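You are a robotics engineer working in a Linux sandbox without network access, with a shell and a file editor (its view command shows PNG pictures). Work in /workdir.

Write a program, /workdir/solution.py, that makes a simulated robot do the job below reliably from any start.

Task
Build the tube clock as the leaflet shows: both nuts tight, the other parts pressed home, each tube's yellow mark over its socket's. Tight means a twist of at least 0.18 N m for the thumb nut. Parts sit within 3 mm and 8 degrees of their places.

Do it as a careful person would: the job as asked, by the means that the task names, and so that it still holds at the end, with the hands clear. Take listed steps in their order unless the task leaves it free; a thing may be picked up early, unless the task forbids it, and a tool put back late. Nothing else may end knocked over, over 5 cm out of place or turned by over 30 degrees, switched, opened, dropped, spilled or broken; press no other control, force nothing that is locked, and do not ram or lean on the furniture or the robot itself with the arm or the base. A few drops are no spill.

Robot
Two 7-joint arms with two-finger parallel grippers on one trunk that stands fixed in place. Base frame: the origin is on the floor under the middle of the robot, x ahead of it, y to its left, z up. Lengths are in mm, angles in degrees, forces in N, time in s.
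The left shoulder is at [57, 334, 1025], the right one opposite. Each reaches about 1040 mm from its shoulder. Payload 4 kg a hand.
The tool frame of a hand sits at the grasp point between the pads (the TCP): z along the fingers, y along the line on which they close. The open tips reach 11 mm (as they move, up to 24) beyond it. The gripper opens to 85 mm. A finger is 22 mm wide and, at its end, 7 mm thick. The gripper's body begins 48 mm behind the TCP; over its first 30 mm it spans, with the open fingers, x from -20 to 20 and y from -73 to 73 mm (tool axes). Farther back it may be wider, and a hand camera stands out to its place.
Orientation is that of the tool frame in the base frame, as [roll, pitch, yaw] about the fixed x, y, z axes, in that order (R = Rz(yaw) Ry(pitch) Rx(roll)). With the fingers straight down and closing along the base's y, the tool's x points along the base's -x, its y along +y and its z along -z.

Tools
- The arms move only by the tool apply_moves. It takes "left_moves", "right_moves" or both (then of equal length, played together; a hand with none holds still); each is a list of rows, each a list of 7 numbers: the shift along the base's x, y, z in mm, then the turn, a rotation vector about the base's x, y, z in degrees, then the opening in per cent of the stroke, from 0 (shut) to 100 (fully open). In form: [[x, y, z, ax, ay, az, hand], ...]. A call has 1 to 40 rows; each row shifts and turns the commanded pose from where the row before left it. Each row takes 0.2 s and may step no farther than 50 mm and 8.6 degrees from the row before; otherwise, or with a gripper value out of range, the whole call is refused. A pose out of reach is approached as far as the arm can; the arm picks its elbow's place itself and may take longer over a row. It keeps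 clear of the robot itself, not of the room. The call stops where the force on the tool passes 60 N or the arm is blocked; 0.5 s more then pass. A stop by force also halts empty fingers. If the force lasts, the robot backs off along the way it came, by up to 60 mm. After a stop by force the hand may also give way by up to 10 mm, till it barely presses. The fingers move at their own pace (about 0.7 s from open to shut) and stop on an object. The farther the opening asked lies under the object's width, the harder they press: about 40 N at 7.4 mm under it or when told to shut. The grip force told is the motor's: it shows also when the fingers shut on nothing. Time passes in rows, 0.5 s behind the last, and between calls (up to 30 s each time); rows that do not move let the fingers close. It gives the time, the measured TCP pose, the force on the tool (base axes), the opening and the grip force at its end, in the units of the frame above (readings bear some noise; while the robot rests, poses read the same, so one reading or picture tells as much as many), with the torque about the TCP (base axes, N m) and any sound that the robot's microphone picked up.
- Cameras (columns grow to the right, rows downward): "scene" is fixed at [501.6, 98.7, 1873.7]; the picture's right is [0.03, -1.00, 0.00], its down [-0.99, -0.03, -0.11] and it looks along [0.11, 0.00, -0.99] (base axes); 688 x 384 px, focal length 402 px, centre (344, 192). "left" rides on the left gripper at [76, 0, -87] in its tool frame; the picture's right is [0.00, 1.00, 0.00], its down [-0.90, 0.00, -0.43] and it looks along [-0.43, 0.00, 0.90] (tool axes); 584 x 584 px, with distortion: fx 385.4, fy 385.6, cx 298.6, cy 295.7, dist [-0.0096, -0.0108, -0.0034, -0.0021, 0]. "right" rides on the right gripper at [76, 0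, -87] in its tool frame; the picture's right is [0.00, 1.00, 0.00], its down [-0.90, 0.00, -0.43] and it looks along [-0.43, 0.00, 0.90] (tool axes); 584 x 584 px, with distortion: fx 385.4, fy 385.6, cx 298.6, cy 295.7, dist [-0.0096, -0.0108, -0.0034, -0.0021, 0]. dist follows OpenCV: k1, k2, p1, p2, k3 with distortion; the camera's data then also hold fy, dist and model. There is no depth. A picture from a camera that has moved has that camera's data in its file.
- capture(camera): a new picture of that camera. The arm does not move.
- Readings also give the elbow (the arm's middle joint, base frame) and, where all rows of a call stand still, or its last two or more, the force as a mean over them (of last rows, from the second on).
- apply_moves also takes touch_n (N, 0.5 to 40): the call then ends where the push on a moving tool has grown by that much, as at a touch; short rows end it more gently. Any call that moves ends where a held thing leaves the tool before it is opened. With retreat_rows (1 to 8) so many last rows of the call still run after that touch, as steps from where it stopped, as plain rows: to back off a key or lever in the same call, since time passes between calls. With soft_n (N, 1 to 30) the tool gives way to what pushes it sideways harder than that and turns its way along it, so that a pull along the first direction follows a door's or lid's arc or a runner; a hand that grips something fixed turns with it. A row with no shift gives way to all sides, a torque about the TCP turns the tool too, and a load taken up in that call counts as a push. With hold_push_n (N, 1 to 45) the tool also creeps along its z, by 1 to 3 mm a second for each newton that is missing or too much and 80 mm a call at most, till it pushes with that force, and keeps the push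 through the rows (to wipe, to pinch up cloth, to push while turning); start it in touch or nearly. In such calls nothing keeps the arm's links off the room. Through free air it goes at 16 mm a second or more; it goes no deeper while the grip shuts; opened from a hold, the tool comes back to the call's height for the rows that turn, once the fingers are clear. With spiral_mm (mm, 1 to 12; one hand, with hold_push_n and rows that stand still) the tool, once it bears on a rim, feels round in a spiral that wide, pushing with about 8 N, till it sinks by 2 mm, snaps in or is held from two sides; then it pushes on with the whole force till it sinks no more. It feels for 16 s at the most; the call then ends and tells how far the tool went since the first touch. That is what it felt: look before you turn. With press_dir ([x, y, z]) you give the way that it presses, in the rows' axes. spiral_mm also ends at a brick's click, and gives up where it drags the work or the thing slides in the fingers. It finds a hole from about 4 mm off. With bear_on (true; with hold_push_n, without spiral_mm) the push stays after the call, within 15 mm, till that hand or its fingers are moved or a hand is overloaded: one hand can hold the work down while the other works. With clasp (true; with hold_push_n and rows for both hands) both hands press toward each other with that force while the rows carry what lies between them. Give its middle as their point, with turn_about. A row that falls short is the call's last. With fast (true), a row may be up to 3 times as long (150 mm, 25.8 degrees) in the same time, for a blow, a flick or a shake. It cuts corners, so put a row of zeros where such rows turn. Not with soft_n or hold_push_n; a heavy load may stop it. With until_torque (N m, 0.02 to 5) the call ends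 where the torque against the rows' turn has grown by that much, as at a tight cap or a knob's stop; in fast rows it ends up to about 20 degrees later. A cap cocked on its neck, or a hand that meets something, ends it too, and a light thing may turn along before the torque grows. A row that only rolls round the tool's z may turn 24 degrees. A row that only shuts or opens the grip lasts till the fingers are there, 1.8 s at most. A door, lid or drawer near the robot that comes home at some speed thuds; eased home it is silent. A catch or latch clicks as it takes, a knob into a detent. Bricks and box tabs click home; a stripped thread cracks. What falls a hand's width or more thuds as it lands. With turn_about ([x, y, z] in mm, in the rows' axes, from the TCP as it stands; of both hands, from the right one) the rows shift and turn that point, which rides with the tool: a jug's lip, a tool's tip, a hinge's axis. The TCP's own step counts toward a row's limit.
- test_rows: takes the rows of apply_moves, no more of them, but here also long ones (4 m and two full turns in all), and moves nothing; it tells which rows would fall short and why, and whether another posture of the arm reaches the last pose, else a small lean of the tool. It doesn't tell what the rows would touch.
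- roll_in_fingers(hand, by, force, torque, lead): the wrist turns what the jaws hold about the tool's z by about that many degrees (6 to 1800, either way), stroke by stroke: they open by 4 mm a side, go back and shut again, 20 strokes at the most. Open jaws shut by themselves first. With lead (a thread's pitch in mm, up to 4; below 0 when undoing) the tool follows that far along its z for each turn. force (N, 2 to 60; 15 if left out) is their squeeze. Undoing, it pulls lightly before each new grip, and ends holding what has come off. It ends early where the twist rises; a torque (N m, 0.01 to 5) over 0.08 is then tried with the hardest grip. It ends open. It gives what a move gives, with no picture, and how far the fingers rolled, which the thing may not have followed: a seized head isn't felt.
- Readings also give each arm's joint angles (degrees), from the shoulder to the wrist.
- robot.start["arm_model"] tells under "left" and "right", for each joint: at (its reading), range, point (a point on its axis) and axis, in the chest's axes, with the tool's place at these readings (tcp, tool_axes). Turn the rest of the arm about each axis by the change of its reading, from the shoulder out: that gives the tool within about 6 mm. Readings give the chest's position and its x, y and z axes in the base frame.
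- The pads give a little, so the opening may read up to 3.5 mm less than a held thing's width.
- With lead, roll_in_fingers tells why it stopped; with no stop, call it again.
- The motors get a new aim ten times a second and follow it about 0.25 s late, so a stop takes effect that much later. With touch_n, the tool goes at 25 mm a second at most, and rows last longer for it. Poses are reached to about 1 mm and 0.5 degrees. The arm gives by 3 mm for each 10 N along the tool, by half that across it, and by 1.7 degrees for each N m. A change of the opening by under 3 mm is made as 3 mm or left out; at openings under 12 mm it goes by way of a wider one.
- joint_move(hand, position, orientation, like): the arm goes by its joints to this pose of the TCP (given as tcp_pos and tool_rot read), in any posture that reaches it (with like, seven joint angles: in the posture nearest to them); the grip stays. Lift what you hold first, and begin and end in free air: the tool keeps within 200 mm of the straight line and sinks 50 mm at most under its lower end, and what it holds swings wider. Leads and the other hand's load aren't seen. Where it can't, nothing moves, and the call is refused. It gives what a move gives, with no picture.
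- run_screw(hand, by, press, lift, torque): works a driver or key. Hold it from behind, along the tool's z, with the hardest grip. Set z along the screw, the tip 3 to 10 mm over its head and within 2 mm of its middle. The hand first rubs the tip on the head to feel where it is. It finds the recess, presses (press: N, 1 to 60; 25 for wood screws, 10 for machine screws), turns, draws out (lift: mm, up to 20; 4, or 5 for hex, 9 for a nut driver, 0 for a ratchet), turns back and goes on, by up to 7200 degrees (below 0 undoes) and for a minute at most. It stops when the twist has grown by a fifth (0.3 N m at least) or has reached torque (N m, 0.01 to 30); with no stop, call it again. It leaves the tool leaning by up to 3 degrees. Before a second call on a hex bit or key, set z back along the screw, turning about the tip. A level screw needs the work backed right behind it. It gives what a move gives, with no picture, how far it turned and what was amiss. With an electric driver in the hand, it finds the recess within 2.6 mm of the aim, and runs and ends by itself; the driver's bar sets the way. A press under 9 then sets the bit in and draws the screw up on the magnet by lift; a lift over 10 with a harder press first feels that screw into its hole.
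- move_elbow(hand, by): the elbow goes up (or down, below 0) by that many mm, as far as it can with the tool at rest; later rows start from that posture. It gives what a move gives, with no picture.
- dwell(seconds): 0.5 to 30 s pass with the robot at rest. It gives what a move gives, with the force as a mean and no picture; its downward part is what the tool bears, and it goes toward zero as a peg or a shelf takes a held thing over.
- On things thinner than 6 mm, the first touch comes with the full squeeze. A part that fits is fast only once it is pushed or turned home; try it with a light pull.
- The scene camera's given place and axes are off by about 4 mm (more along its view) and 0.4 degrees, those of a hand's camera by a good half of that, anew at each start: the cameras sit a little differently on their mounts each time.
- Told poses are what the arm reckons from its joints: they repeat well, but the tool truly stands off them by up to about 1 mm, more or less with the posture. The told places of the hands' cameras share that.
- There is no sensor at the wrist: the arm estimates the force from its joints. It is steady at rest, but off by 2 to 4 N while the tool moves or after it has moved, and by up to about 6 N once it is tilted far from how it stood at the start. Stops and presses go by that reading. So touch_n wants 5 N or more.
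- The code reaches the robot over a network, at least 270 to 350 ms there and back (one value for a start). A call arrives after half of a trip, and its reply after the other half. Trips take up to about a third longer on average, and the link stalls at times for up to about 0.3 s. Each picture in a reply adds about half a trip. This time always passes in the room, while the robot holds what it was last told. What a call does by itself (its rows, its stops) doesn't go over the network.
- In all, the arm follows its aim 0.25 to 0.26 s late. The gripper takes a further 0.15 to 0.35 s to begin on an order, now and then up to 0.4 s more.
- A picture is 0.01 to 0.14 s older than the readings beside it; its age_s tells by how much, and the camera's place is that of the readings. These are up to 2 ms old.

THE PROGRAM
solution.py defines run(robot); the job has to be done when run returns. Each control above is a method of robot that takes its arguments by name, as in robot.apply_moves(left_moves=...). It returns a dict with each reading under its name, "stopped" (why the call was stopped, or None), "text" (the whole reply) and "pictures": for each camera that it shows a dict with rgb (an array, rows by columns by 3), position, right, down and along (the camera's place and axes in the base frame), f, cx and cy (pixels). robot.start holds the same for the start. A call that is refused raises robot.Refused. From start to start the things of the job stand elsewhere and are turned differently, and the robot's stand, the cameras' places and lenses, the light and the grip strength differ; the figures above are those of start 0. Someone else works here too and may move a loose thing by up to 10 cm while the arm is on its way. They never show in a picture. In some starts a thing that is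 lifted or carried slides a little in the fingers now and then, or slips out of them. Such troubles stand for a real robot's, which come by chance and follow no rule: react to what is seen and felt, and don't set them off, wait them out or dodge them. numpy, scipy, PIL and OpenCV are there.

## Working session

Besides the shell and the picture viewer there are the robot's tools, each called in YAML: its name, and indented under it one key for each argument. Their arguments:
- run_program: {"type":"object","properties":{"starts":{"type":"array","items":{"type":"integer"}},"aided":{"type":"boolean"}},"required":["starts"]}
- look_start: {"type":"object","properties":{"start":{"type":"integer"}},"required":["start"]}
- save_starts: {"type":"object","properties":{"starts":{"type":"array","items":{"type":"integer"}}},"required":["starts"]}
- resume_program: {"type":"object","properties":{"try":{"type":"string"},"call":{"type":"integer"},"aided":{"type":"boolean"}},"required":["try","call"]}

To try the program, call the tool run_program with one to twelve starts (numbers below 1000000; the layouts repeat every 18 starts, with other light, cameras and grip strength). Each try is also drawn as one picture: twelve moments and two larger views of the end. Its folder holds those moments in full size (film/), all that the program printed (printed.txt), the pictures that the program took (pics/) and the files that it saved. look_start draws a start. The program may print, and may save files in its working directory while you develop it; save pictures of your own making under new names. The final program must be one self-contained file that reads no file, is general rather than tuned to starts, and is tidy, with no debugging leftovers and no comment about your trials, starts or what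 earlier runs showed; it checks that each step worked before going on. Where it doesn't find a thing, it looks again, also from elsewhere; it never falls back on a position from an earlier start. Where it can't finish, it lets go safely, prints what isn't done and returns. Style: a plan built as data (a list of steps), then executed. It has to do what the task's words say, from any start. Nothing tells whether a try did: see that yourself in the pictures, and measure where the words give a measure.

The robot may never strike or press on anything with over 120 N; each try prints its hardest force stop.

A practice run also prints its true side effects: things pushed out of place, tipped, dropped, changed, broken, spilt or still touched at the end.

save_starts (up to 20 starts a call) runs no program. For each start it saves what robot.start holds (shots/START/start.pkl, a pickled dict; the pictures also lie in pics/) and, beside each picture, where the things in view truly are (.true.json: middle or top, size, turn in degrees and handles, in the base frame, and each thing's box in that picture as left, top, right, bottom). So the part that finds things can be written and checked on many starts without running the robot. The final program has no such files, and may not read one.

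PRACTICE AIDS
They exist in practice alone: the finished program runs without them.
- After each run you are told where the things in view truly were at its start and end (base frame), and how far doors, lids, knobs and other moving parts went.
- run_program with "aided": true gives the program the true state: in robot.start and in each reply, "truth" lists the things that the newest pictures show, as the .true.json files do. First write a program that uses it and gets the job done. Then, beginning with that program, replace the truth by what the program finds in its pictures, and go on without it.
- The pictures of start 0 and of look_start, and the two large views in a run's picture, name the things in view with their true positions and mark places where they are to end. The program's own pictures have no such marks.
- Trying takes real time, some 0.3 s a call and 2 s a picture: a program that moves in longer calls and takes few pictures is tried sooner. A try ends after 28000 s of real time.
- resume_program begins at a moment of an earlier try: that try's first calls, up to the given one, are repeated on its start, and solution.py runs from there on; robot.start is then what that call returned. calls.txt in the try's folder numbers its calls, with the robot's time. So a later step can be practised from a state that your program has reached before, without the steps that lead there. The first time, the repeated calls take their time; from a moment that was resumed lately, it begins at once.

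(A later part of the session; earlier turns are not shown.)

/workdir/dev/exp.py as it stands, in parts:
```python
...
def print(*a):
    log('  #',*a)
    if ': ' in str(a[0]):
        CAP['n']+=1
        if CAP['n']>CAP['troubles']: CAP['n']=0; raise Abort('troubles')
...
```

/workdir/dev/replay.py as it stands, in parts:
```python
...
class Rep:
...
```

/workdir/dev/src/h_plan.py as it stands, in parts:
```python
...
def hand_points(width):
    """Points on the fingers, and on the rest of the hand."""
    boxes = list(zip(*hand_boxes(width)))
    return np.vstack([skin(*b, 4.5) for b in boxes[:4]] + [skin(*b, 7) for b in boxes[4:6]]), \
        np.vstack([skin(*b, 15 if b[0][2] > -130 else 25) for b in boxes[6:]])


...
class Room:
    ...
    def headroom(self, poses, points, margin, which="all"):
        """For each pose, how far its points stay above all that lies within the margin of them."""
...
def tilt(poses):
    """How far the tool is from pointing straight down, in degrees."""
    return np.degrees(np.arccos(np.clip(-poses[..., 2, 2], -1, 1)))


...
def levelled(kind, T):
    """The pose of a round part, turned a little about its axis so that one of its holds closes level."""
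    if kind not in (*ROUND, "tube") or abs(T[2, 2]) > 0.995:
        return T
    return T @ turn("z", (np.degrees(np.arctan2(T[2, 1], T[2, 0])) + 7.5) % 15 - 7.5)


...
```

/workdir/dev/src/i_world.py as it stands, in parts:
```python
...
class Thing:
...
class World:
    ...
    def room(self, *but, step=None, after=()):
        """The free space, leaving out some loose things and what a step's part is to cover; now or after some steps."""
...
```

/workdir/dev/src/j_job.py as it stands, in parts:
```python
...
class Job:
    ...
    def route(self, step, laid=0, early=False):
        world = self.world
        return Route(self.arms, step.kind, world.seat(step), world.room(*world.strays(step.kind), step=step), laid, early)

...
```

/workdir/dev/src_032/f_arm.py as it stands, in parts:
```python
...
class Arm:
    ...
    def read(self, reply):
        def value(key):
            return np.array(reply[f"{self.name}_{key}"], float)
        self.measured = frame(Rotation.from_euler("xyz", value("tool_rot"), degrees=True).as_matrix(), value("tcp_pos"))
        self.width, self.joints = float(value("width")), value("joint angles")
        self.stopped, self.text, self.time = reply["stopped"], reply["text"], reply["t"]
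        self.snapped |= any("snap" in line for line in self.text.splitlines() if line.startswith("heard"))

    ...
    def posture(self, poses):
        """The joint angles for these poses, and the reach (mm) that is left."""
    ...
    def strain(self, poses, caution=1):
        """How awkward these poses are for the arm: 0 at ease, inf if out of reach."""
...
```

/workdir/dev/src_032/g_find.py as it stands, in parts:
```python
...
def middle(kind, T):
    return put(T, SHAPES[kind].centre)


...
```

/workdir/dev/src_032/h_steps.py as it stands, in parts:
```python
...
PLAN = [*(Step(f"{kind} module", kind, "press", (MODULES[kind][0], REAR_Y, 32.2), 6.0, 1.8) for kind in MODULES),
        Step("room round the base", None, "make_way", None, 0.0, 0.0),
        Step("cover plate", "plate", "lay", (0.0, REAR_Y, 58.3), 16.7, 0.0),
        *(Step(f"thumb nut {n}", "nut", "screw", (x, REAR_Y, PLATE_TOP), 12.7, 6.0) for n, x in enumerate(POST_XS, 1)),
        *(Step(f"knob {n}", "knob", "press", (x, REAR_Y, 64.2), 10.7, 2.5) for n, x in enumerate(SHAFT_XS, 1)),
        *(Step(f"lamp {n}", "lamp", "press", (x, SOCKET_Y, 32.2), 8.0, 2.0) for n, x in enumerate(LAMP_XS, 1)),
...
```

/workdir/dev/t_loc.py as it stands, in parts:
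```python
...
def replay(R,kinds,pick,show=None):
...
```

View /workdir/pics/a.png

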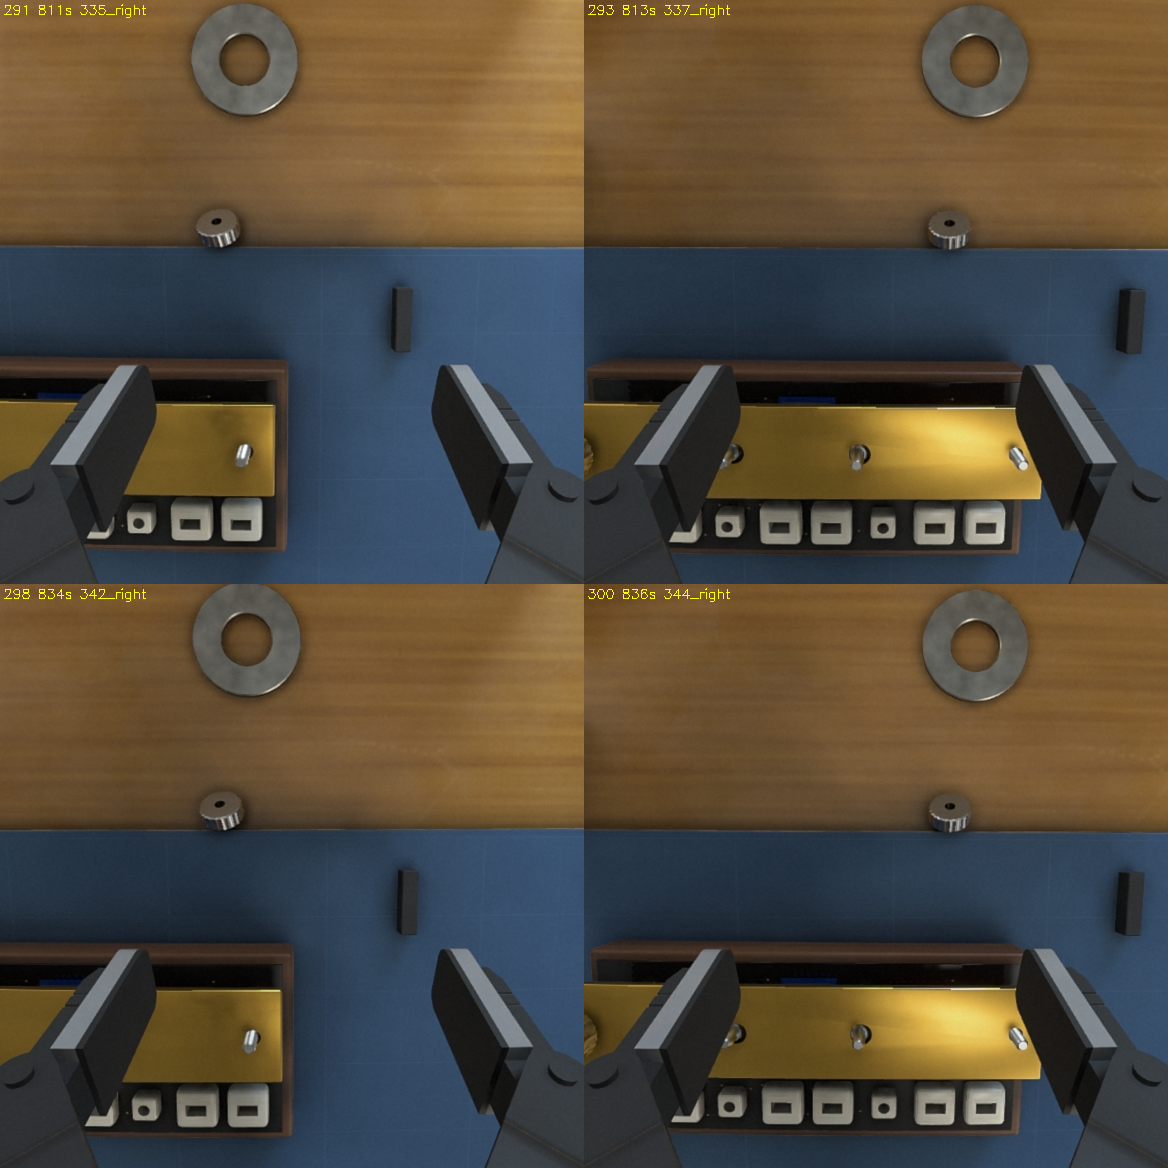

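```bash
cd /workdir; cat > /tmp/r82c.py <<'EOF'
exec(open('/workdir/dev/replay.py').read())
r=Rep('034_start82',6); w=r.w; w.loose=[t for t in w.loose if t.kind in('rack','tube','lamp','knob')]; w.base.pose[0,3]=685
P=pickle.load(open('/tmp/p82.pk','rb'))
t=Thing('nut',P[1]); w.loose.append(t); route=r.job.route(PLAN[6]); room=w.room(t); bench=w.bench
for T in P:
  holds=route.holds; poses=levelled('nut',T)@holds.tools
  print(middle('nut',T).round(1),T[:3,2].round(2))
  for arm in route.arms:
    st=arm.strain(poses); spare=arm.posture(poses)[1]; ok=np.isfinite(st)&(tilt(poses)<62)
    fingers,body=hand_points(round(25.6+6))
    hf=room.headroom(poses,fingers,0,'known'); hb=room.headroom(poses,body,3,'known')
    idx=np.flatnonzero((spare>-15)&(tilt(poses)<62)&(np.abs(poses[:,2,1])<0.3)&(hf>-5))
    print(arm.name,ok.sum(),len(idx))
    for k in idx[np.argsort(-spare[idx])][:40]:
        print('  tilt %.0f z %s y %s spare %.1f strain %.1f hf %.1f hb %.1f flaw %.1f onward %.1f'%(tilt(poses[k]),poses[k,:3,2].round(2),poses[k,:3,1].round(2),spare[k],st[k],hf[k],hb[k],holds.flaws[k],route.onward[arm][k]))
  break
EOF
time python3 /tmp/r82c.py; sed -n 60,100p dev/src/f_arm.py
```

```text
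[820.2 -34.1 761.1] [0.75 0.11 0.66]
left 64 22
  tilt 43 z [ 0.66 -0.17 -0.73] y [ 0.03  0.98 -0.2 ] spare 109.2 strain inf hf -4.3 hb -44.9 flaw 0.0 onward inf
  tilt 43 z [ 0.66 -0.17 -0.73] y [-0.03 -0.98  0.2 ] spare 109.2 strain inf hf -4.3 hb -25.4 flaw 0.0 onward inf
  tilt 41 z [ 0.65  0.09 -0.76] y [-0.14  0.99 -0.  ] spare 60.5 strain 0.1 hf -4.5 hb -38.0 flaw 1.4 onward inf
  tilt 41 z [ 0.65  0.09 -0.76] y [ 0.14 -0.99  0.  ] spare 60.5 strain 0.1 hf -4.5 hb -30.5 flaw 1.4 onward inf
  tilt 41 z [ 0.65  0.09 -0.76] y [-0.14  0.99 -0.  ] spare 58.5 strain 0.1 hf -4.3 hb -41.0 flaw 0.0 onward inf
  tilt 41 z [ 0.65  0.09 -0.76] y [ 0.14 -0.99  0.  ] spare 58.5 strain 0.1 hf -4.3 hb -33.5 flaw 0.0 onward inf
  tilt 29 z [ 0.45 -0.19 -0.87] y [ 0.03  0.98 -0.2 ] spare 50.3 strain 0.0 hf -2.6 hb -15.5 flaw 1.4 onward 9.6
  tilt 29 z [ 0.45 -0.19 -0.87] y [-0.03 -0.98  0.2 ] spare 50.3 strain 0.0 hf -2.6 hb 3.8 flaw 1.4 onward 9.6
  tilt 29 z [ 0.45 -0.19 -0.87] y [ 0.03  0.98 -0.2 ] spare 49.4 strain 0.0 hf -4.4 hb -17.3 flaw 0.0 onward 8.2
  tilt 29 z [ 0.45 -0.19 -0.87] y [-0.03 -0.98  0.2 ] spare 49.4 strain 0.0 hf -4.4 hb 2.1 flaw 0.0 onward 8.2
  tilt 29 z [ 0.45 -0.19 -0.87] y [ 0.03  0.98 -0.2 ] spare 48.5 strain 0.0 hf -2.4 hb -19.0 flaw 0.0 onward inf
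  tilt 29 z [ 0.45 -0.19 -0.87] y [-0.03 -0.98  0.2 ] spare 48.5 strain 0.0 hf -2.4 hb 0.3 flaw 0.0 onward inf
  tilt 29 z [ 0.45 -0.19 -0.87] y [ 0.03  0.98 -0.2 ] spare 47.9 strain 0.0 hf -3.7 hb -20.3 flaw 0.0 onward inf
  tilt 29 z [ 0.45 -0.19 -0.87] y [-0.03 -0.98  0.2 ] spare 47.9 strain 0.0 hf -3.7 hb -1.0 flaw 0.0 onward inf
  tilt 58 z [ 0.76  0.36 -0.54] y [-0.3   0.93  0.2 ] spare 28.1 strain 0.3 hf -4.6 hb -75.6 flaw 1.4 onward inf
  tilt 58 z [ 0.76  0.36 -0.54] y [ 0.3  -0.93 -0.2 ] spare 28.1 strain 0.3 hf -4.6 hb -50.0 flaw 1.4 onward inf
  tilt 58 z [ 0.76  0.36 -0.54] y [-0.3   0.93  0.2 ] spare 27.3 strain 0.3 hf -4.8 hb -87.0 flaw 0.0 onward inf
  tilt 58 z [ 0.76  0.36 -0.54] y [ 0.3  -0.93 -0.2 ] spare 27.3 strain 0.3 hf -4.8 hb -51.1 flaw 0.0 onward inf
  tilt 58 z [ 0.76  0.36 -0.54] y [-0.3   0.93  0.2 ] spare 26.0 strain 0.3 hf -4.6 hb -88.9 flaw 0.0 onward inf
  tilt 58 z [ 0.76  0.36 -0.54] y [ 0.3  -0.93 -0.2 ] spare 26.0 strain 0.3 hf -4.6 hb -62.5 flaw 0.0 onward inf
  tilt 43 z [ 0.59  0.34 -0.73] y [-0.3   0.93  0.2 ] spare -6.5 strain inf hf -4.5 hb -37.9 flaw 1.4 onward inf
  tilt 43 z [ 0.59  0.34 -0.73] y [ 0.3  -0.93 -0.2 ] spare -6.5 strain inf hf -4.5 hb -30.0 flaw 1.4 onward inf
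right 64 26
  tilt 58 z [ 0.76  0.36 -0.54] y [-0.3   0.93  0.2 ] spare 189.3 strain inf hf -4.6 hb -75.6 flaw 1.4 onward inf
  tilt 58 z [ 0.76  0.36 -0.54] y [ 0.3  -0.93 -0.2 ] spare 189.3 strain inf hf -4.6 hb -50.0 flaw 1.4 onward inf
  tilt 58 z [ 0.76  0.36 -0.54] y [-0.3   0.93  0.2 ] spare 187.5 strain inf hf -4.8 hb -87.0 flaw 0.0 onward inf
  tilt 58 z [ 0.76  0.36 -0.54] y [ 0.3  -0.93 -0.2 ] spare 187.5 strain inf hf -4.8 hb -51.1 flaw 0.0 onward inf
  tilt 58 z [ 0.76  0.36 -0.54] y [-0.3   0.93  0.2 ] spare 184.3 strain inf hf -4.6 hb -88.9 flaw 0.0 onward inf
  tilt 58 z [ 0.76  0.36 -0.54] y [ 0.3  -0.93 -0.2 ] spare 184.3 strain inf hf -4.6 hb -62.5 flaw 0.0 onward inf
  tilt 43 z [ 0.59  0.34 -0.73] y [-0.3   0.93  0.2 ] spare 139.5 strain inf hf -4.5 hb -37.9 flaw 1.4 onward inf
  tilt 43 z [ 0.59  0.34 -0.73] y [ 0.3  -0.93 -0.2 ] spare 139.5 strain inf hf -4.5 hb -30.0 flaw 1.4 onward inf
  tilt 41 z [ 0.65  0.09 -0.76] y [-0.14  0.99 -0.  ] spare 126.4 strain inf hf -4.5 hb -38.0 flaw 1.4 onward inf
  tilt 41 z [ 0.65  0.09 -0.76] y [ 0.14 -0.99  0.  ] spare 126.4 strain inf hf -4.5 hb -30.5 flaw 1.4 onward inf
  tilt 41 z [ 0.65  0.09 -0.76] y [-0.14  0.99 -0.  ] spare 123.8 strain inf hf -4.3 hb -41.0 flaw 0.0 onward inf
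  tilt 41 z [ 0.65  0.09 -0.76] y [ 0.14 -0.99  0.  ] spare 123.8 strain inf hf -4.3 hb -33.5 flaw 0.0 onward inf
  tilt 43 z [ 0.66 -0.17 -0.73] y [ 0.03  0.98 -0.2 ] spare 86.9 strain 0.3 hf -4.3 hb -44.9 flaw 0.0 onward inf
  tilt 43 z [ 0.66 -0.17 -0.73] y [-0.03 -0.98  0.2 ] spare 86.9 strain 0.3 hf -4.3 hb -25.4 flaw 0.0 onward inf
  tilt 29 z [ 0.38  0.31 -0.87] y [-0.3   0.93  0.2 ] spare 67.9 strain 1.2 hf -2.4 hb -10.0 flaw 1.4 onward 9.6
  tilt 29 z [ 0.38  0.31 -0.87] y [ 0.3  -0.93 -0.2 ] spare 67.9 strain 0.0 hf -2.4 hb 8.4 flaw 1.4 onward 9.6
  tilt 29 z [ 0.38  0.31 -0.87] y [-0.3   0.93  0.2 ] spare 67.1 strain 1.3 hf -4.1 hb -11.7 flaw 0.0 onward 8.2
  tilt 29 z [ 0.38  0.31 -0.87] y [ 0.3  -0.93 -0.2 ] spare 67.1 strain 0.0 hf -4.1 hb 6.6 flaw 0.0 onward 8.2
  tilt 29 z [ 0.45 -0.19 -0.87] y [ 0.03  0.98 -0.2 ] spare 23.0 strain 0.2 hf -2.6 hb -15.5 flaw 1.4 onward 9.6
  tilt 29 z [ 0.45 -0.19 -0.87] y [-0.03 -0.98  0.2 ] spare 23.0 strain 0.2 hf -2.6 hb 3.8 flaw 1.4 onward 9.6
  tilt 29 z [ 0.45 -0.19 -0.87] y [ 0.03  0.98 -0.2 ] spare 22.5 strain 0.3 hf -4.4 hb -17.3 flaw 0.0 onward 8.2
  tilt 29 z [ 0.45 -0.19 -0.87] y [-0.03 -0.98  0.2 ] spare 22.5 strain 0.3 hf -4.4 hb 2.1 flaw 0.0 onward 8.2
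  tilt 29 z [ 0.45 -0.19 -0.87] y [ 0.03  0.98 -0.2 ] spare 22.0 strain 0.3 hf -2.4 hb -19.0 flaw 0.0 onward inf
  tilt 29 z [ 0.45 -0.19 -0.87] y [-0.03 -0.98  0.2 ] spare 22.0 strain 0.3 hf -2.4 hb 0.3 flaw 0.0 onward inf
  tilt 29 z [ 0.45 -0.19 -0.87] y [ 0.03  0.98 -0.2 ] spare 21.6 strain 0.3 hf -3.7 hb -20.3 flaw 0.0 onward inf
  tilt 29 z [ 0.45 -0.19 -0.87] y [-0.03 -0.98  0.2 ] spare 21.6 strain 0.3 hf -3.7 hb -1.0 flaw 0.0 onward inf
        self.read(reply)
        self.partner.read(reply)
        return reply

    def parked(self):
        return small(gap(self.pose, self.berth), 20, 20)

    def pose_at(self, joints):
        """The tool's pose at these joint angles."""
        T = shift(*self.chest)
        for point, axis, by in zip(self.model["point"], self.model["axis"], joints - self.model["at"]):
            T = T @ shift(*point) @ turn(axis, by) @ shift(*-point)
        return T @ frame(self.model["tool_axes"].T, self.model["tcp"])

    def skeleton(self, poses, straightest=False):
        """The elbow's and the wrist's places, with the elbow as it usually is or where it leaves the wrist least bent."""
        wrist = poses[..., :3, 3] - WRIST_TO_TCP * poses[..., :3, 2]
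        span = np.linalg.norm(wrist - self.shoulder, axis=-1, keepdims=True)
        ahead = (wrist - self.shoulder) / span
        foot = (UPPER_ARM ** 2 - FOREARM ** 2 + span ** 2) / (2 * span)
        up = unit(UP - ahead[..., 2:] * ahead)
        out, swivel = self.side * np.cross(up, ahead), SWIVEL
        if straightest:
            swivel = np.clip(np.arctan2(*(-(poses[..., :3, 2] * way).sum(-1, keepdims=True) for way in (out, up))), *SWIVEL_RANGE)
        radius = np.sqrt(np.maximum(UPPER_ARM ** 2 - foot ** 2, 1))
        return self.shoulder + foot * ahead + radius * (np.cos(swivel) * up + np.sin(swivel) * out), wrist

    def posture(self, poses):
        """The joint angles for these poses, and the reach (mm) that is left."""
        elbow, wrist = self.skeleton(poses)
        links = [UP, unit(elbow - self.shoulder), unit(wrist - elbow), poses[..., :3, 2]]
        hinges = [np.array([0, 1.0, 0])] + [unit(np.cross(a, b)) for a, b in zip(links, links[1:])]
        hinges.append(-poses[..., :3, 1])
        joints = []
        for k, link in enumerate(links):
            joints.append(signed_angle(hinges[k], hinges[k + 1], link) * (self.side if k else -self.side))
            if k < 3:
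                joints.append(signed_angle(link, links[k + 1], hinges[k + 1]))
        return np.stack(joints, -1), UPPER_ARM + FOREARM - np.linalg.norm(wrist - self.shoulder, axis=-1)

    def strain(self, poses, caution=1):
real	0m1.514s
user	0m1.635s
sys	0m0.203s
```

```bash
cd /workdir; cat dev/src/g_find.py; cat dev/src/d_fit.py
```

```text
# ---------------------------------------------------------------- finding things

CELL = 2.0
COUNTS = {"base": 1, "plate": 1, "rack": 2, "lamp": 2, "tube": 6, "driver": 1, "power": 1, "timer": 1, "knob": 2, "nut": 2}
KEY_COLOURS = {"base": ["white"], "plate": ["brass"], "rack": ["black"], "lamp": ["orange"], "tube": ["black"],
               "driver": ["green"], "power": ["red", "yellow"], "timer": ["navy"], "nut": ["silver"],
               "knob": ["black", "yellow"]}
SPIN_STEPS = {"driver": 180, "power": 180, "timer": 90, "tube": 15, "base": 180}


def attitudes(kind):
    """The ways in which a thing of this kind can lie, as poses."""
    upright, flipped, on_side = np.eye(4), turn("x", 180), turn("x", 90)
    if kind in MODULES:
        ways = [(upright, 20), (flipped, 20), (turn("x", 100), 20), (turn("x", -100), 20)]
        ways += [(turn("y", 90), 30), (turn("y", -90), 30)]
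        ways += [(turn(axis, lean), 30) for axis in "xy" for lean in (-32, 32)]
    elif kind == "tube":
        ways = [(on_side @ turn("z", roll), 12) for roll in (90, 180, 270)] + [(turn("x", lean), 12) for lean in (76, 104)]
    elif kind in ("nut", "knob"):
        ways = [(upright, 360), (flipped, 360), (turn("x", 28), 45), (turn("x", 56), 30), (on_side, 30)]
    elif kind == "lamp":
        ways = [(upright, 360), (on_side, 15)]
    else:
        ways = [(upright, 6)]
    return np.array([turn("z", yaw) @ way for way, step in ways for yaw in range(0, 360, step)])


class Bench:
    """The work top: the mat, and a map of the heights of all that stands on it."""

    def __init__(self, views):
        self.grid = np.stack(np.meshgrid(*(np.arange(*span, CELL) for span in BENCH), indexing="ij"), -1)
        blue = ndimage.binary_opening(self.evidence(views, "mat", MAT_Z) > 0.2, iterations=4)
        patches = ndimage.label(blue)[0]
        blue &= np.bincount(patches.ravel())[patches] > 500
        if not blue.any():
            raise Trouble("the mat isn't in view")
        corners = cv2.boxPoints(cv2.minAreaRect(self.grid[blue].astype(np.float32)))
        self.mat = Solid([(*corner, z) for corner in corners for z in (MAT_Z - MAT_THICKNESS, MAT_Z)], "mat")
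        self.on_table, self.misled = self.grid[..., 0] > corners[:, 0].min() - 12, []
        self.ground = self.with_things(np.full(blue.shape, MAT_Z - MAT_THICKNESS), [(Shape([self.mat]), np.eye(4))])

    def lookups(self, views, material, z):
        """For each view and cell, how much the colour seen at height z speaks for the material (nan if unseen)."""
        points = np.dstack([self.grid, np.broadcast_to(z, self.grid.shape[:2])])
        for view in views:
            u, v = np.moveaxis(np.clip(view.pixel(points) + 0.5, 0, np.array(view.size) - 1).astype(int), -1, 0)
            yield np.where(view.bins[v, u] >= 0, EVIDENCE[NAMES.index(material)][view.bins[v, u]], np.nan)

    def evidence(self, views, material, z):
        seen = np.array(list(self.lookups(views, material, z)))
        return np.nansum(seen, 0) / np.maximum(np.isfinite(seen).sum(0), 1)

    def cells(self, points):
        index = np.rint((points[..., :2] - BENCH[:, 0]) / CELL).astype(int)
        return tuple(np.moveaxis(np.clip(index, 0, np.array(self.grid.shape[:2]) - 1), -1, 0))

    def with_things(self, heights, things):
        """The map of heights with these shapes standing in it."""
        heights = heights.copy()
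        for shape, T in things:
            for solid in shape.solids:
                (i0, i1), (j0, j1) = self.cells(np.array([put(T, solid.points).min(0), put(T, solid.points).max(0)]))
                patch = heights[i0:i1 + 1, j0:j1 + 1]
                above = np.c_[self.grid[i0:i1 + 1, j0:j1 + 1].reshape(-1, 2), np.full(patch.size, 2000.0)]
                np.maximum(patch, 2000 - solid.entry(put(inv(T), above), -T[None, 2, :3]).reshape(patch.shape), out=patch)
        return heights

    def footprint(self, things, margin):
        taken = self.with_things(np.zeros(self.ground.shape), things) > 0
        return ndimage.distance_transform_edt(~taken, CELL) <= margin if taken.any() else taken

    def occupied(self, views):
        """The cells that show something other than the mat or the table."""
        return (self.evidence(views, "ground", self.ground + 9) < 0) & self.on_table

    def clutter(self, views, things):
        """The things that aren't known, as two maps of heights: all that is left when the lines of sight to the ground
        are cut away, and what of it stands alone and tall, be it partly clear."""
        heights = np.where(sum(np.isfinite(seen) for seen in self.lookups(views, "ground", self.ground)), 0, 110.0)
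        views, front = [copy.copy(view) for view in views], self.grid[self.on_table, 0].min()
        for view in views:
            known = np.any([view.covered(shape, T) for shape, T in things], 0)
            floor = view.on_level(np.indices(view.size).T.reshape(-1, 2), MAT_Z)[:, 0].reshape(known.shape) < front + 8
            view.bins = np.where(ndimage.maximum_filter(known, 7) | floor | ~view.free, -1, view.colours)
        solid, filled = self.on_table.copy(), 0
        for rise in range(4, 110, 6):
            seen = np.array(list(self.lookups(views, "ground", self.ground + rise)))
            against = ndimage.uniform_filter(np.nan_to_num(seen, nan=-0.3), (1, 3, 3)).max(0)
            level = (against < 0.2) & np.isfinite(seen).any(0)
            solid &= ndimage.binary_opening(level, iterations=2)
            heights[solid], filled = rise + 3, filled + level
        (groups, count), posts = ndimage.label(ndimage.binary_dilation(filled > 6, iterations=4)), np.zeros(heights.shape)
        for group in (groups == n + 1 for n in range(count)):
            core = group & ndimage.binary_opening(filled > 11)
            if group.sum() < 1500 and core.sum() > 70:
                posts[ndimage.distance_transform_edt(~core, CELL) < 9] = 110
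        return self.ground + np.array([np.maximum(heights, posts), posts]) * self.on_table

    def around(self, point, radius):
        return (np.linalg.norm(self.grid - point[:2], axis=2) < radius) & self.on_table

    def lying(self, shape, way, places, rest):
        """For each of the places, the pose in which the shape rests there in this attitude."""
        poses, under = np.tile(way, (len(places), 1, 1)), put(way, shape.hull)
        poses[:, :2, 3] = places - put(way, shape.centre)[:2]
        poses[:, 2, 3] = (rest[self.cells(poses[:, None, :3, 3] + under)] - under[:, 2]).max(1)
        return poses

    def traced(self, kind, views, place, rest):
        """Poses near the place that are found by edges alone, as a mirroring thing needs it."""
        shape, trials = SHAPES[kind], []
        leans = [turn("z", yaw) @ turn("x", lean) for lean in (25, 42, 58, 90) for yaw in range(0, 360, 24)]
        places = place + lattice(*[np.arange(-7, 7.1, 1.0)] * 2)
        for way in (np.eye(4), turn("x", 180), *leans):
            poses = self.lying(shape, way, places, rest)
            T = poses[len(poses) // 2]
            shifts = poses[:, :3, 3] - T[:3, 3]
            strength = sum((edge_sweep(shape, T, view, shifts) for view in showing(views, shape, T)[-3:]), 0 * shifts[:, 0])
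            T = poses[strength.argmax()]
            trials.append((strength.max() * (1 + 0.15 * T[2, 2] + 0.2 * hallmark(kind, T, showing(views, shape, T))), T))
        prior = firmness([2, 2, 2, 6, 6, 6])
        return [fit_edges(shape, T, showing(views, shape, T), prior, (4, 3, 2, 2), 1.0)[0]
                for strength, T in sorted(trials, key=lambda trial: -trial[0])[:6] if strength]

    def candidates(self, kind, views, where, rest, count):
        """The likeliest poses of things of this kind that lie in the cells 'where' on the heights 'rest'."""
        shape, turns = SHAPES[kind], attitudes(kind)
        keyed = np.max([self.evidence(views, material, rest + 9) for material in KEY_COLOURS[kind]], 0) > 0.2
        where = where & (ndimage.distance_transform_edt(~keyed, CELL) < 0.7 * shape.radius - 5)
        step = 2 if shape.radius < 50 else 4
        places = self.grid[::step, ::step][where[::step, ::step]]
        if not len(places):
            return []
        scores, found = np.array([LOOKS[kind].scores(self.lying(shape, way, places, rest), views, 1.5) for way in turns]), []
        while len(found) < count and scores.max() > 0.1:
            place = places[scores.max(0).argmax()]
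            near = np.linalg.norm(places - place, axis=1) < min(0.8 * shape.radius, 25)
            here, fits = np.where(near, scores, -1), []
            while len(fits) < 3 and here.max() > max(0.1, scores.max() - 0.15):
                a, k = np.unravel_index(here.argmax(), here.shape)
                T = self.lying(shape, turns[a], places[[k]], rest)[0]
                fits.append(settle(kind, T, views, 3, 15 if shape.radius < 25 else 8))
                here[turns[:, :3, 2] @ turns[a, :3, 2] > 0.9] = -1
            fits += self.traced(kind, views, place, rest) if kind == "nut" else []
            found.append(max(((T, merit(kind, T, views) - self.oddness(kind, T, rest)) for T in fits), key=lambda fit: fit[1]))
            scores[:, near] = -1
        return sorted(found, key=lambda fit: -fit[1])

    def oddness(self, kind, T, rest):
        """What speaks against a pose: that it floats or is sunk, isn't upright, or has misled before."""
        under = put(T, SHAPES[kind].hull)
        floating = abs((under[:, 2] - rest[self.cells(under)]).min())
        misled = sum(other == kind and np.linalg.norm(place - middle(kind, T)) < 12 for other, place in self.misled)
        return np.clip(0.03 * (floating - 2), 0, 0.15) + 0.05 * (kind != "tube" and T[2, 2] < 0.97) + 0.2 * misled

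    def search(self, kind, views, where, rest, count):
        """Leads to so many things of this kind and to some runners-up, each a pose and how sure it is."""
        found = []
        for T, sureness in self.candidates(kind, views, where, rest, 24 if kind == "nut" else 2 * count + 8):
            if all(np.linalg.norm(middle(kind, T) - middle(kind, P)) > 0.55 * SHAPES[kind].radius for P, _ in found):
                if len(found) < count and sureness > 0.6:
                    explain(views, SHAPES[kind], T)
                found.append((T, sureness))
        return found


def middle(kind, T):
    return put(T, SHAPES[kind].centre)


def showing(views, shape, T):
    points = put(T, shape.centre + np.vstack([share * (shape.hull - shape.centre) for share in (0.4, 0.7, 1)]))
    return [view for view in views if view.shows(view.pixel(points)).mean() > 0.25]


def best_spin(kind, T, views, rim=1.0):
    """Of the poses that differ from T by a turn about the part's own z, the one that the colours bear out best."""
    spins = np.array([T @ turn("z", spin) for spin in range(0, 360, SPIN_STEPS.get(kind, 360))])
    return spins[(LOOKS[kind].scores(spins, views, rim) + 0.01 * (np.arange(len(spins)) == 0)).argmax()]


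def settle(kind, T, views, mm, degrees):
    """The pose of a lying thing that is known to within about so many mm and degrees."""
    big, views = SHAPES[kind].radius > 50, showing(views, SHAPES[kind], T)
    if not views:
        return T
    spread = np.array([mm, mm, mm, 0.2, 0.2, degrees / 3] if big else [mm, mm, mm, degrees, degrees, degrees])
    T, _ = LOOKS[kind].climb(T, views, spread)
    T, _ = LOOKS[kind].climb(best_spin(kind, T, views), views, spread / 2, rounds=4)
    T, _ = fit_edges(SHAPES[kind], T, views, firmness(spread / 2), (4, 3, 2, 2), 1.5 if big else 1.0)
    if kind == "plate":
        slides = np.arange(-110, 110, 0.5)[:, None] * T[:3, 0]
        T = shift(*slides[sum(edge_sweep(PLATE_HOLES, T, view, slides, 0.7) for view in views).argmax()]) @ T
        T, _ = fit_edges(SHAPES[kind], T, views, firmness(spread / 2), (3, 2, 2), 1.5)
    return T


def support(kind, T, views, rim, screens=()):
    """How well the pictures' colours, and how well their edges, bear out a thing at this pose."""
    views = showing(views, SHAPES[kind], T)
    if not views:
        return np.array([-1.0, 0.0])
    _, miss, weight = map(np.concatenate, zip(*(edge_terms(SHAPES[kind], T, view, 2, 1.5, screens) for view in views)))
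    return np.array([LOOKS[kind].scores(T[None], views, rim)[0], ((np.abs(miss) < 1) * weight).sum() / (len(miss) + 10)])


def likeness(kind, T, views, rim, screens=()):
    """The support by colours and edges as one figure; rim weighs the ground around the thing."""
    return support(kind, T, views, rim, screens) @ ((0.5, 1) if kind == "nut" else (1, 0.5))


def hallmark(kind, T, views):
    """How clearly the pictures show the dark bore of a nut, or the two white discs of a tube, at this pose (0 to 1)."""
    def shades(view, radii, zs, angles):
        arcs = [[(r * np.cos(a), r * np.sin(a), z) for a in np.radians(angles)] for r in radii for z in zs]
        uv = view.pixel(put(T, arcs))
        return np.log(sample(view.smooth, uv).mean(-1) + 10) + (0 if view.shows(uv).mean() > 0.8 else np.nan)
    contrasts = []
    for view in views:
        eye = put(inv(T), view.eye)
        if kind == "nut" and abs(unit(eye)[2]) > 0.3:
            face, bore = (shades(view, radii, [15 * (eye[2] > 0)], ALL_ROUND) for radii in ((5, 6), (0.8, 1.6, 2.4)))
            contrasts.append(np.percentile(face, 10) - np.percentile(bore, 25))
        for z in DISC_ZS if kind == "tube" else ():
            near = np.degrees(np.arctan2(eye[1], eye[0])) + np.arange(-45, 46, 10)
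            rim = shades(view, [7.9], z + np.arange(-1, 1.1, 0.5), near).max(0)
            beside = shades(view, [7.9], z - np.sign(eye[2] - z) * np.array([2.5, 3.5]), near).mean(0)
            contrasts.append(np.percentile(rim - beside, 30))
    contrasts = np.clip(np.array(contrasts)[np.isfinite(contrasts)] / 0.6, 0, 1)
    return contrasts.mean() if len(contrasts) else 0.1


def merit(kind, T, views):
    """How sure it is that a loose thing has this pose."""
    return likeness(kind, T, views, 2.5) + (0.35 * hallmark(kind, T, views) - 0.22 if kind in ("nut", "tube") else 0)


def explain(views, shape, T):
    """Marks the pixels that a known thing accounts for, so that they speak for nothing else."""
    for colour in {solid.colour for solid in shape.solids} - {"clear"}:
        piece = Shape([solid for solid in shape.solids if solid.colour == colour])
        for view in (view for view in views if view.shows(view.pixel(put(T, piece.corners))).any()):
            mask = cv2.dilate(view.covered(piece, T).astype(np.uint8), np.ones((3, 3))) > 0
            mask[mask] = (EVIDENCE[NAMES.index(colour)][view.bins[mask]] > 0) & (view.bins[mask] >= 0)
            view.bins[mask] = EXPLAINED


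def mark_areas(T, view, spins):
    """For each turn of a tube about its axis, the area (square mm) in the picture that speaks for its yellow mark."""
    face, areas = lattice(np.arange(-2.8, 2.9, 0.4), (-10.55, -10.2), np.arange(10.7, 16.4, 0.4)), []
    eye = put(inv(T), view.eye)
    for spin in spins:
        points = put(turn("z", spin), face)
        sight = unit((eye - points)[:, :2])
        ahead, beside = (points[:, :2] * sight).sum(1), points[:, 0] * sight[:, 1] - points[:, 1] * sight[:, 0]
        uv = np.rint(view.pixel(put(T, points[(ahead > 0) | (np.abs(beside) > 10.1)]))).astype(int)
        uv = uv[view.shows(uv)]
        areas.append(EVIDENCE[NAMES.index("yellow")][view.colours.take(np.unique(uv @ (1, view.size[0])))].sum())
    return np.array(areas) * (np.linalg.norm(eye) / view.K[0, 0]) ** 2


def spun(T, views, hints=0.0):
    """A tube's pose, turned about its axis to where its mark shows, or else is likeliest to hide; the area that shows of
    the mark; and the hints for the next look: what speaks against each further turn."""
    spins, areas = (np.arange(0, 360, 1.5) + 180) % 360 - 180, 0
    ring = put(T, [put(turn("z", spin), MARK.centre) for spin in spins])
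    for view in views:
        seen = mark_areas(T, view, spins)
        screened = ndimage.maximum_filter1d(hidden(ring, view.eye, view.screens), 21, mode="wrap")
        areas += np.maximum(seen, 0) + 0.4 * np.minimum(seen + 8, 0) * ~screened
    areas = ndimage.uniform_filter1d(areas, 3, mode="wrap")
    odds = areas + hints
    k = (odds - np.abs(spins) / 30).argmax()
    if areas[k] < 4 and abs(spins[k]) > 10:
        k = ndimage.gaussian_filter1d(odds, 10, mode="wrap").argmax()
    return T @ turn("z", spins[k]), areas[k], np.maximum(np.roll(odds, -k) - odds.max(), -8)


def slid(kind, shape, T, tool, views):
    """The likeliest poses of a part that may have slid or swung between the pads."""
    slides = lattice(np.arange(-10, 10.1), [0], np.arange(-10, 14.1))
    shifts, trials = slides @ tool[:3, :3].T, []
    for swing in range(-36, 37, 3):
        poses = np.tile(tool @ turn("y", swing) @ inv(tool) @ T, (len(shifts), 1, 1))
        scores = np.mean([edge_sweep(shape, poses[0], view, shifts, 2.0) for view in views], 0) / 8
        poses[:, :3, 3] += shifts
        scores += LOOKS[kind].scores(poses, views, 0.3) - np.linalg.norm(slides, axis=1) / 400 - abs(swing) / 1200
        trials.append((scores.max(), poses[scores.argmax()]))
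    return [pose for _, pose in sorted(trials, key=lambda trial: -trial[0])[:3]]


def held_pose(kind, T, tool, views, hints):
    """The pose of a part that is thought to lie at T between the pads, how well it is borne out, and the new hints."""
    shape, paired = BARE_TUBE if kind == "tube" else SHAPES[kind], len(views) > 1
    sight = axes_zy(middle(kind, T) - views[0].eye, tool[:3, 1])
    prior = firmness([2, 0.4, 2, 0.5, 3, 0.5], tool) if paired else firmness([2, 0.3, 0.15, 0.3, 0.3, 0.3], sight)
    if kind == "plate":
        prior += firmness([99, 99, 99, 0.02, 99, 0.05], T)

    def fitted(T, hints=hints):
        T, _ = fit_edges(shape, T, views, prior, (6, 4, 3, 2, 2), 0.7)
        if kind == "tube":
            T, area, hints = spun(T, views, hints)
            if area > 8:
                loose = np.linalg.inv(prior) + 9 * np.outer(*[np.r_[0, 0, 0, T[:3, 2]]] * 2)
                T, _ = fit_edges(SHAPES[kind], T, views, np.linalg.inv(loose), (2, 2, 2), 0.7)
        return T, support(kind, T, views, 0.3) @ (0.25, 1), hints
    kept = fitted(T)
    other = max(map(fitted, slid(kind, shape, T, tool, views)), key=lambda fit: fit[1])
    return other if other[1] > kept[1] + (0.04 if paired else 0.2) else kept
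# ---------------------------------------------------------------- fitting shapes to pictures

def firmness(sigmas, R=np.eye(3)):
    """The weight matrix of a pose that is known to within these spreads (mm, degrees) along the axes R."""
    A = np.kron(np.eye(2), R[:3, :3])
    return A @ np.diag(np.asarray(sigmas, float) ** -2) @ A.T


def edge_terms(shape, T, view, reach, spacing, screens=()):
    """How the shape's edges at pose T miss those in the picture: slopes, misses (pixels) and weights."""
    points, along = shape.outline(put(inv(T), view.eye), spacing)
    points, along = put(T, points), along @ T[:3, :3].T
    seen = ~hidden(points, view.eye, [*screens, *view.screens])
    points, found, normal, weight = edge_matches(view, points[seen], along[seen], reach)
    uv = view.pixel(points)
    slope = np.stack([((view.pixel(points + 0.01 * e) - uv) * normal).sum(1) * 100 for e in np.eye(3)], 1)
    return np.c_[slope, np.radians(np.cross(points - T[:3, 3], slope))], ((found - uv) * normal).sum(1), weight


def fit_edges(shape, T, views, prior, reaches=(4, 3, 2, 2), spacing=1.2, screens=()):
    """Draws the shape onto the pictures' edges. Gives the pose and the share of its edges that were met."""
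    anchor, met = T, 0.0
    for reach in reaches if views else ():
        J, miss, weight = map(np.concatenate, zip(*(edge_terms(shape, T, v, reach, spacing, screens) for v in views)))
        if len(miss) < 12:
            return T, 0.0
        step = np.zeros(6)
        for width in (0.6, 0.4, 0.3):
            w = weight / (1 + ((miss - J @ step) / (width * reach)) ** 2) ** 2
            step = np.linalg.solve(J.T @ (J * w[:, None]) + prior, J.T @ (w * miss) - prior @ gap(anchor, T))
        T = nudged(T, step)
        met = float(np.mean((np.abs(miss - J @ step) < 0.8) * weight))
    return T, met


def edge_sweep(shape, T, view, offsets, spacing=1.5):
    """For each shift of the shape, how strong the picture's edges are along its outline."""
    points, along = shape.outline(put(inv(T), view.eye), spacing)
    points, along = put(T, points), along @ T[:3, :3].T
    seen = view.shows(view.pixel(points))
    if not seen.any():
        return np.zeros(len(offsets))
    points, along = points[seen], along[seen]
    normal = unit(view.pixel(points + 0.5 * along) - view.pixel(points))[:, ::-1] * [1, -1]
    strengths = []
    for first in range(0, len(offsets), 500):
        uv = view.pixel(points + offsets[first:first + 500, None])
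        slope = np.linalg.norm(sample(view.smooth, uv + normal) - sample(view.smooth, uv - normal), axis=2)
        strengths.append(np.sqrt(np.minimum(slope, 60)).mean(1))
    return np.concatenate(strengths)


# ---------------------------------------------------------------- the hand

MOUNT = frame(np.array([[0, 1, 0], [-0.9031, 0, -0.4294], [-0.4294, 0, 0.9031]]).T, (75.7, 0, -87))
STROKE = 85.0


def tip_depth(width):
    """How far the finger tips reach beyond the TCP at this opening."""
    return np.sqrt(57.15 ** 2 - (width / 2 - 6) ** 2) - 33.1


def pads(width):
    """The two finger pads as the hand's camera sees them, in the tool frame."""
    tip, arc = tip_depth(width), np.radians(np.linspace(0, 90, 5))
    rim = [(11, tip - 37.5)] + list(zip(6.3 + 4.7 * np.cos(arc), tip - 4.7 + 4.7 * np.sin(arc)))
    solids = []
    for side in (-1, 1):
        def span(a, b):
            return sorted((side * (width / 2 + a), side * (width / 2 + b)))
        solids += [Solid([(s * x, y, z) for x, z in rim for s in (-1, 1) for y in span(*layer)], "black")
                   for layer in ((0, 1.5), (1.5, 6.55))]
        solids += [box(13.5, span(1.5, 30), (tip - 70, tip - 39), "black", False),
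                   box(6.5, span(6.7, 13), (tip - 45, tip - 8), "black", False)]
    return Shape(solids)


def hand_shape(width):
    """The gripper's fingers and palm at this opening, in the tool frame."""
    tip, solids = tip_depth(width), [box(20, 38, (-80, -48), "black", False)]
    for side in (-1, 1):
        def slab(half, *corners):
            return Solid([(x, side * y, z) for x in (-half, half) for y, z in corners], "black", False)
        y = width / 2
        solids += [slab(11.3, (y, tip), (y + 7, tip), (y, tip - 38), (y + 7, tip - 38)),
                   slab(7, (y + 7, tip - 2), (y + 13.5, tip - 8), (y + 7, tip - 42), (y + 15, tip - 42)),
                   slab(14, (y + 1, tip - 38), (y + 15, tip - 38), (y + 1, tip - 56), (y + 31, tip - 52), (y + 31, tip - 62)),
                   slab(20, (y + 1, tip - 46), (y + 12, tip - 46), (y + 14, tip - 54), (6, -84), (20, -88)),
                   slab(14, (y + 19, tip - 54), (y + 31, tip - 54), (y / 2 + 40, -98), (y / 2 + 52, -92))]
    return Shape(solids)


def find_mount(pictures, width):
    """The camera's pose in the tool frame, from the open fingers, which stay put from picture to picture."""
    views, shape, T = [View(p, MOUNT) for p in pictures], pads(width), np.eye(4)
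    mean = View(dict(pictures[0], rgb=np.mean([p["rgb"] for p in pictures], 0).astype(np.uint8)), MOUNT)
    offsets = lattice(np.arange(-10, 10.1, 0.5), np.arange(-10, 10.1, 0.5), np.arange(-10, 10.1, 1.25))
    offsets = offsets @ MOUNT[:3, :3].T
    T[:3, 3] = offsets[edge_sweep(shape, T, mean, offsets).argmax()]
    T, _ = fit_edges(shape, T, views, firmness([4, 4, 4, 0.1, 0.1, 0.1]), (3, 2, 2, 2), 1.0)
    return inv(T) @ MOUNT
```

```bash
cd /workdir; python3 dev/caps.py 034_start86 149,151,188,190, 2 584; cat runs/034_start86/printed.txt | head -20; sed -n 120,152p runs/034_start86/calls.txt | cut -c1-200
```

```text
271 271
149 317.3 178_right.png [676.9, -104.7, 1010.3]
151 320.0 180_right.png [674.6, -17.5, 1011.8]
188 405.7 221_right.png [715.6, -180.8, 1008.7]
190 408.0 223_right.png [716.1, -89.9, 1010.1]
307 s, cover plate: the plate isn't in the right hand as it should be
414 s, cover plate: the plate isn't where it was
518 s, cover plate: the plate isn't where it was
618 s, cover plate: the plate isn't where it was
721 s, cover plate: the plate isn't where it was
818 s, cover plate: the plate isn't where it was
918 s, cover plate: the plate isn't where it was
1017 s, cover plate: the plate isn't where it was
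1116 s, cover plate: the plate isn't where it was
1175 s, cover plate: no plate is to be seen
1252 s, cover plate: no plate is to be seen
1369 s, cover plate: the plate isn't where it was
Giving up, as the step 'cover plate' failed 12 times. Not done: cover plate, thumb nut 1, thumb nut 2, knob 1, knob 2, lamp 1, lamp 2, tube 1, tube 2, tube 3, tube 4, tube 5, tube 6.
120 256.0 s capture
121 258.5 s apply_moves
122 258.9 s capture
123 259.6 s capture
124 261.7 s apply_moves
125 262.1 s capture
126 262.8 s capture
127 267.4 s apply_moves
128 269.0 s apply_moves
129 271.6 s apply_moves
130 273.4 s apply_moves
131 273.8 s capture
132 274.6 s capture
133 279.4 s apply_moves
134 290.2 s apply_moves
135 290.5 s capture
136 293.0 s apply_moves
137 293.3 s capture
138 295.2 s apply_moves
139 297.1 s apply_moves
140 299.0 s apply_moves
141 300.7 s apply_moves
142 301.0 s capture
143 305.2 s apply_moves
144 306.9 s apply_moves
145 308.7 s apply_moves
146 309.7 s apply_moves
147 313.8 s apply_moves
148 316.9 s apply_moves
149 317.3 s capture
150 319.6 s apply_moves
151 320.0 s capture
152 325.8 s apply_moves
```

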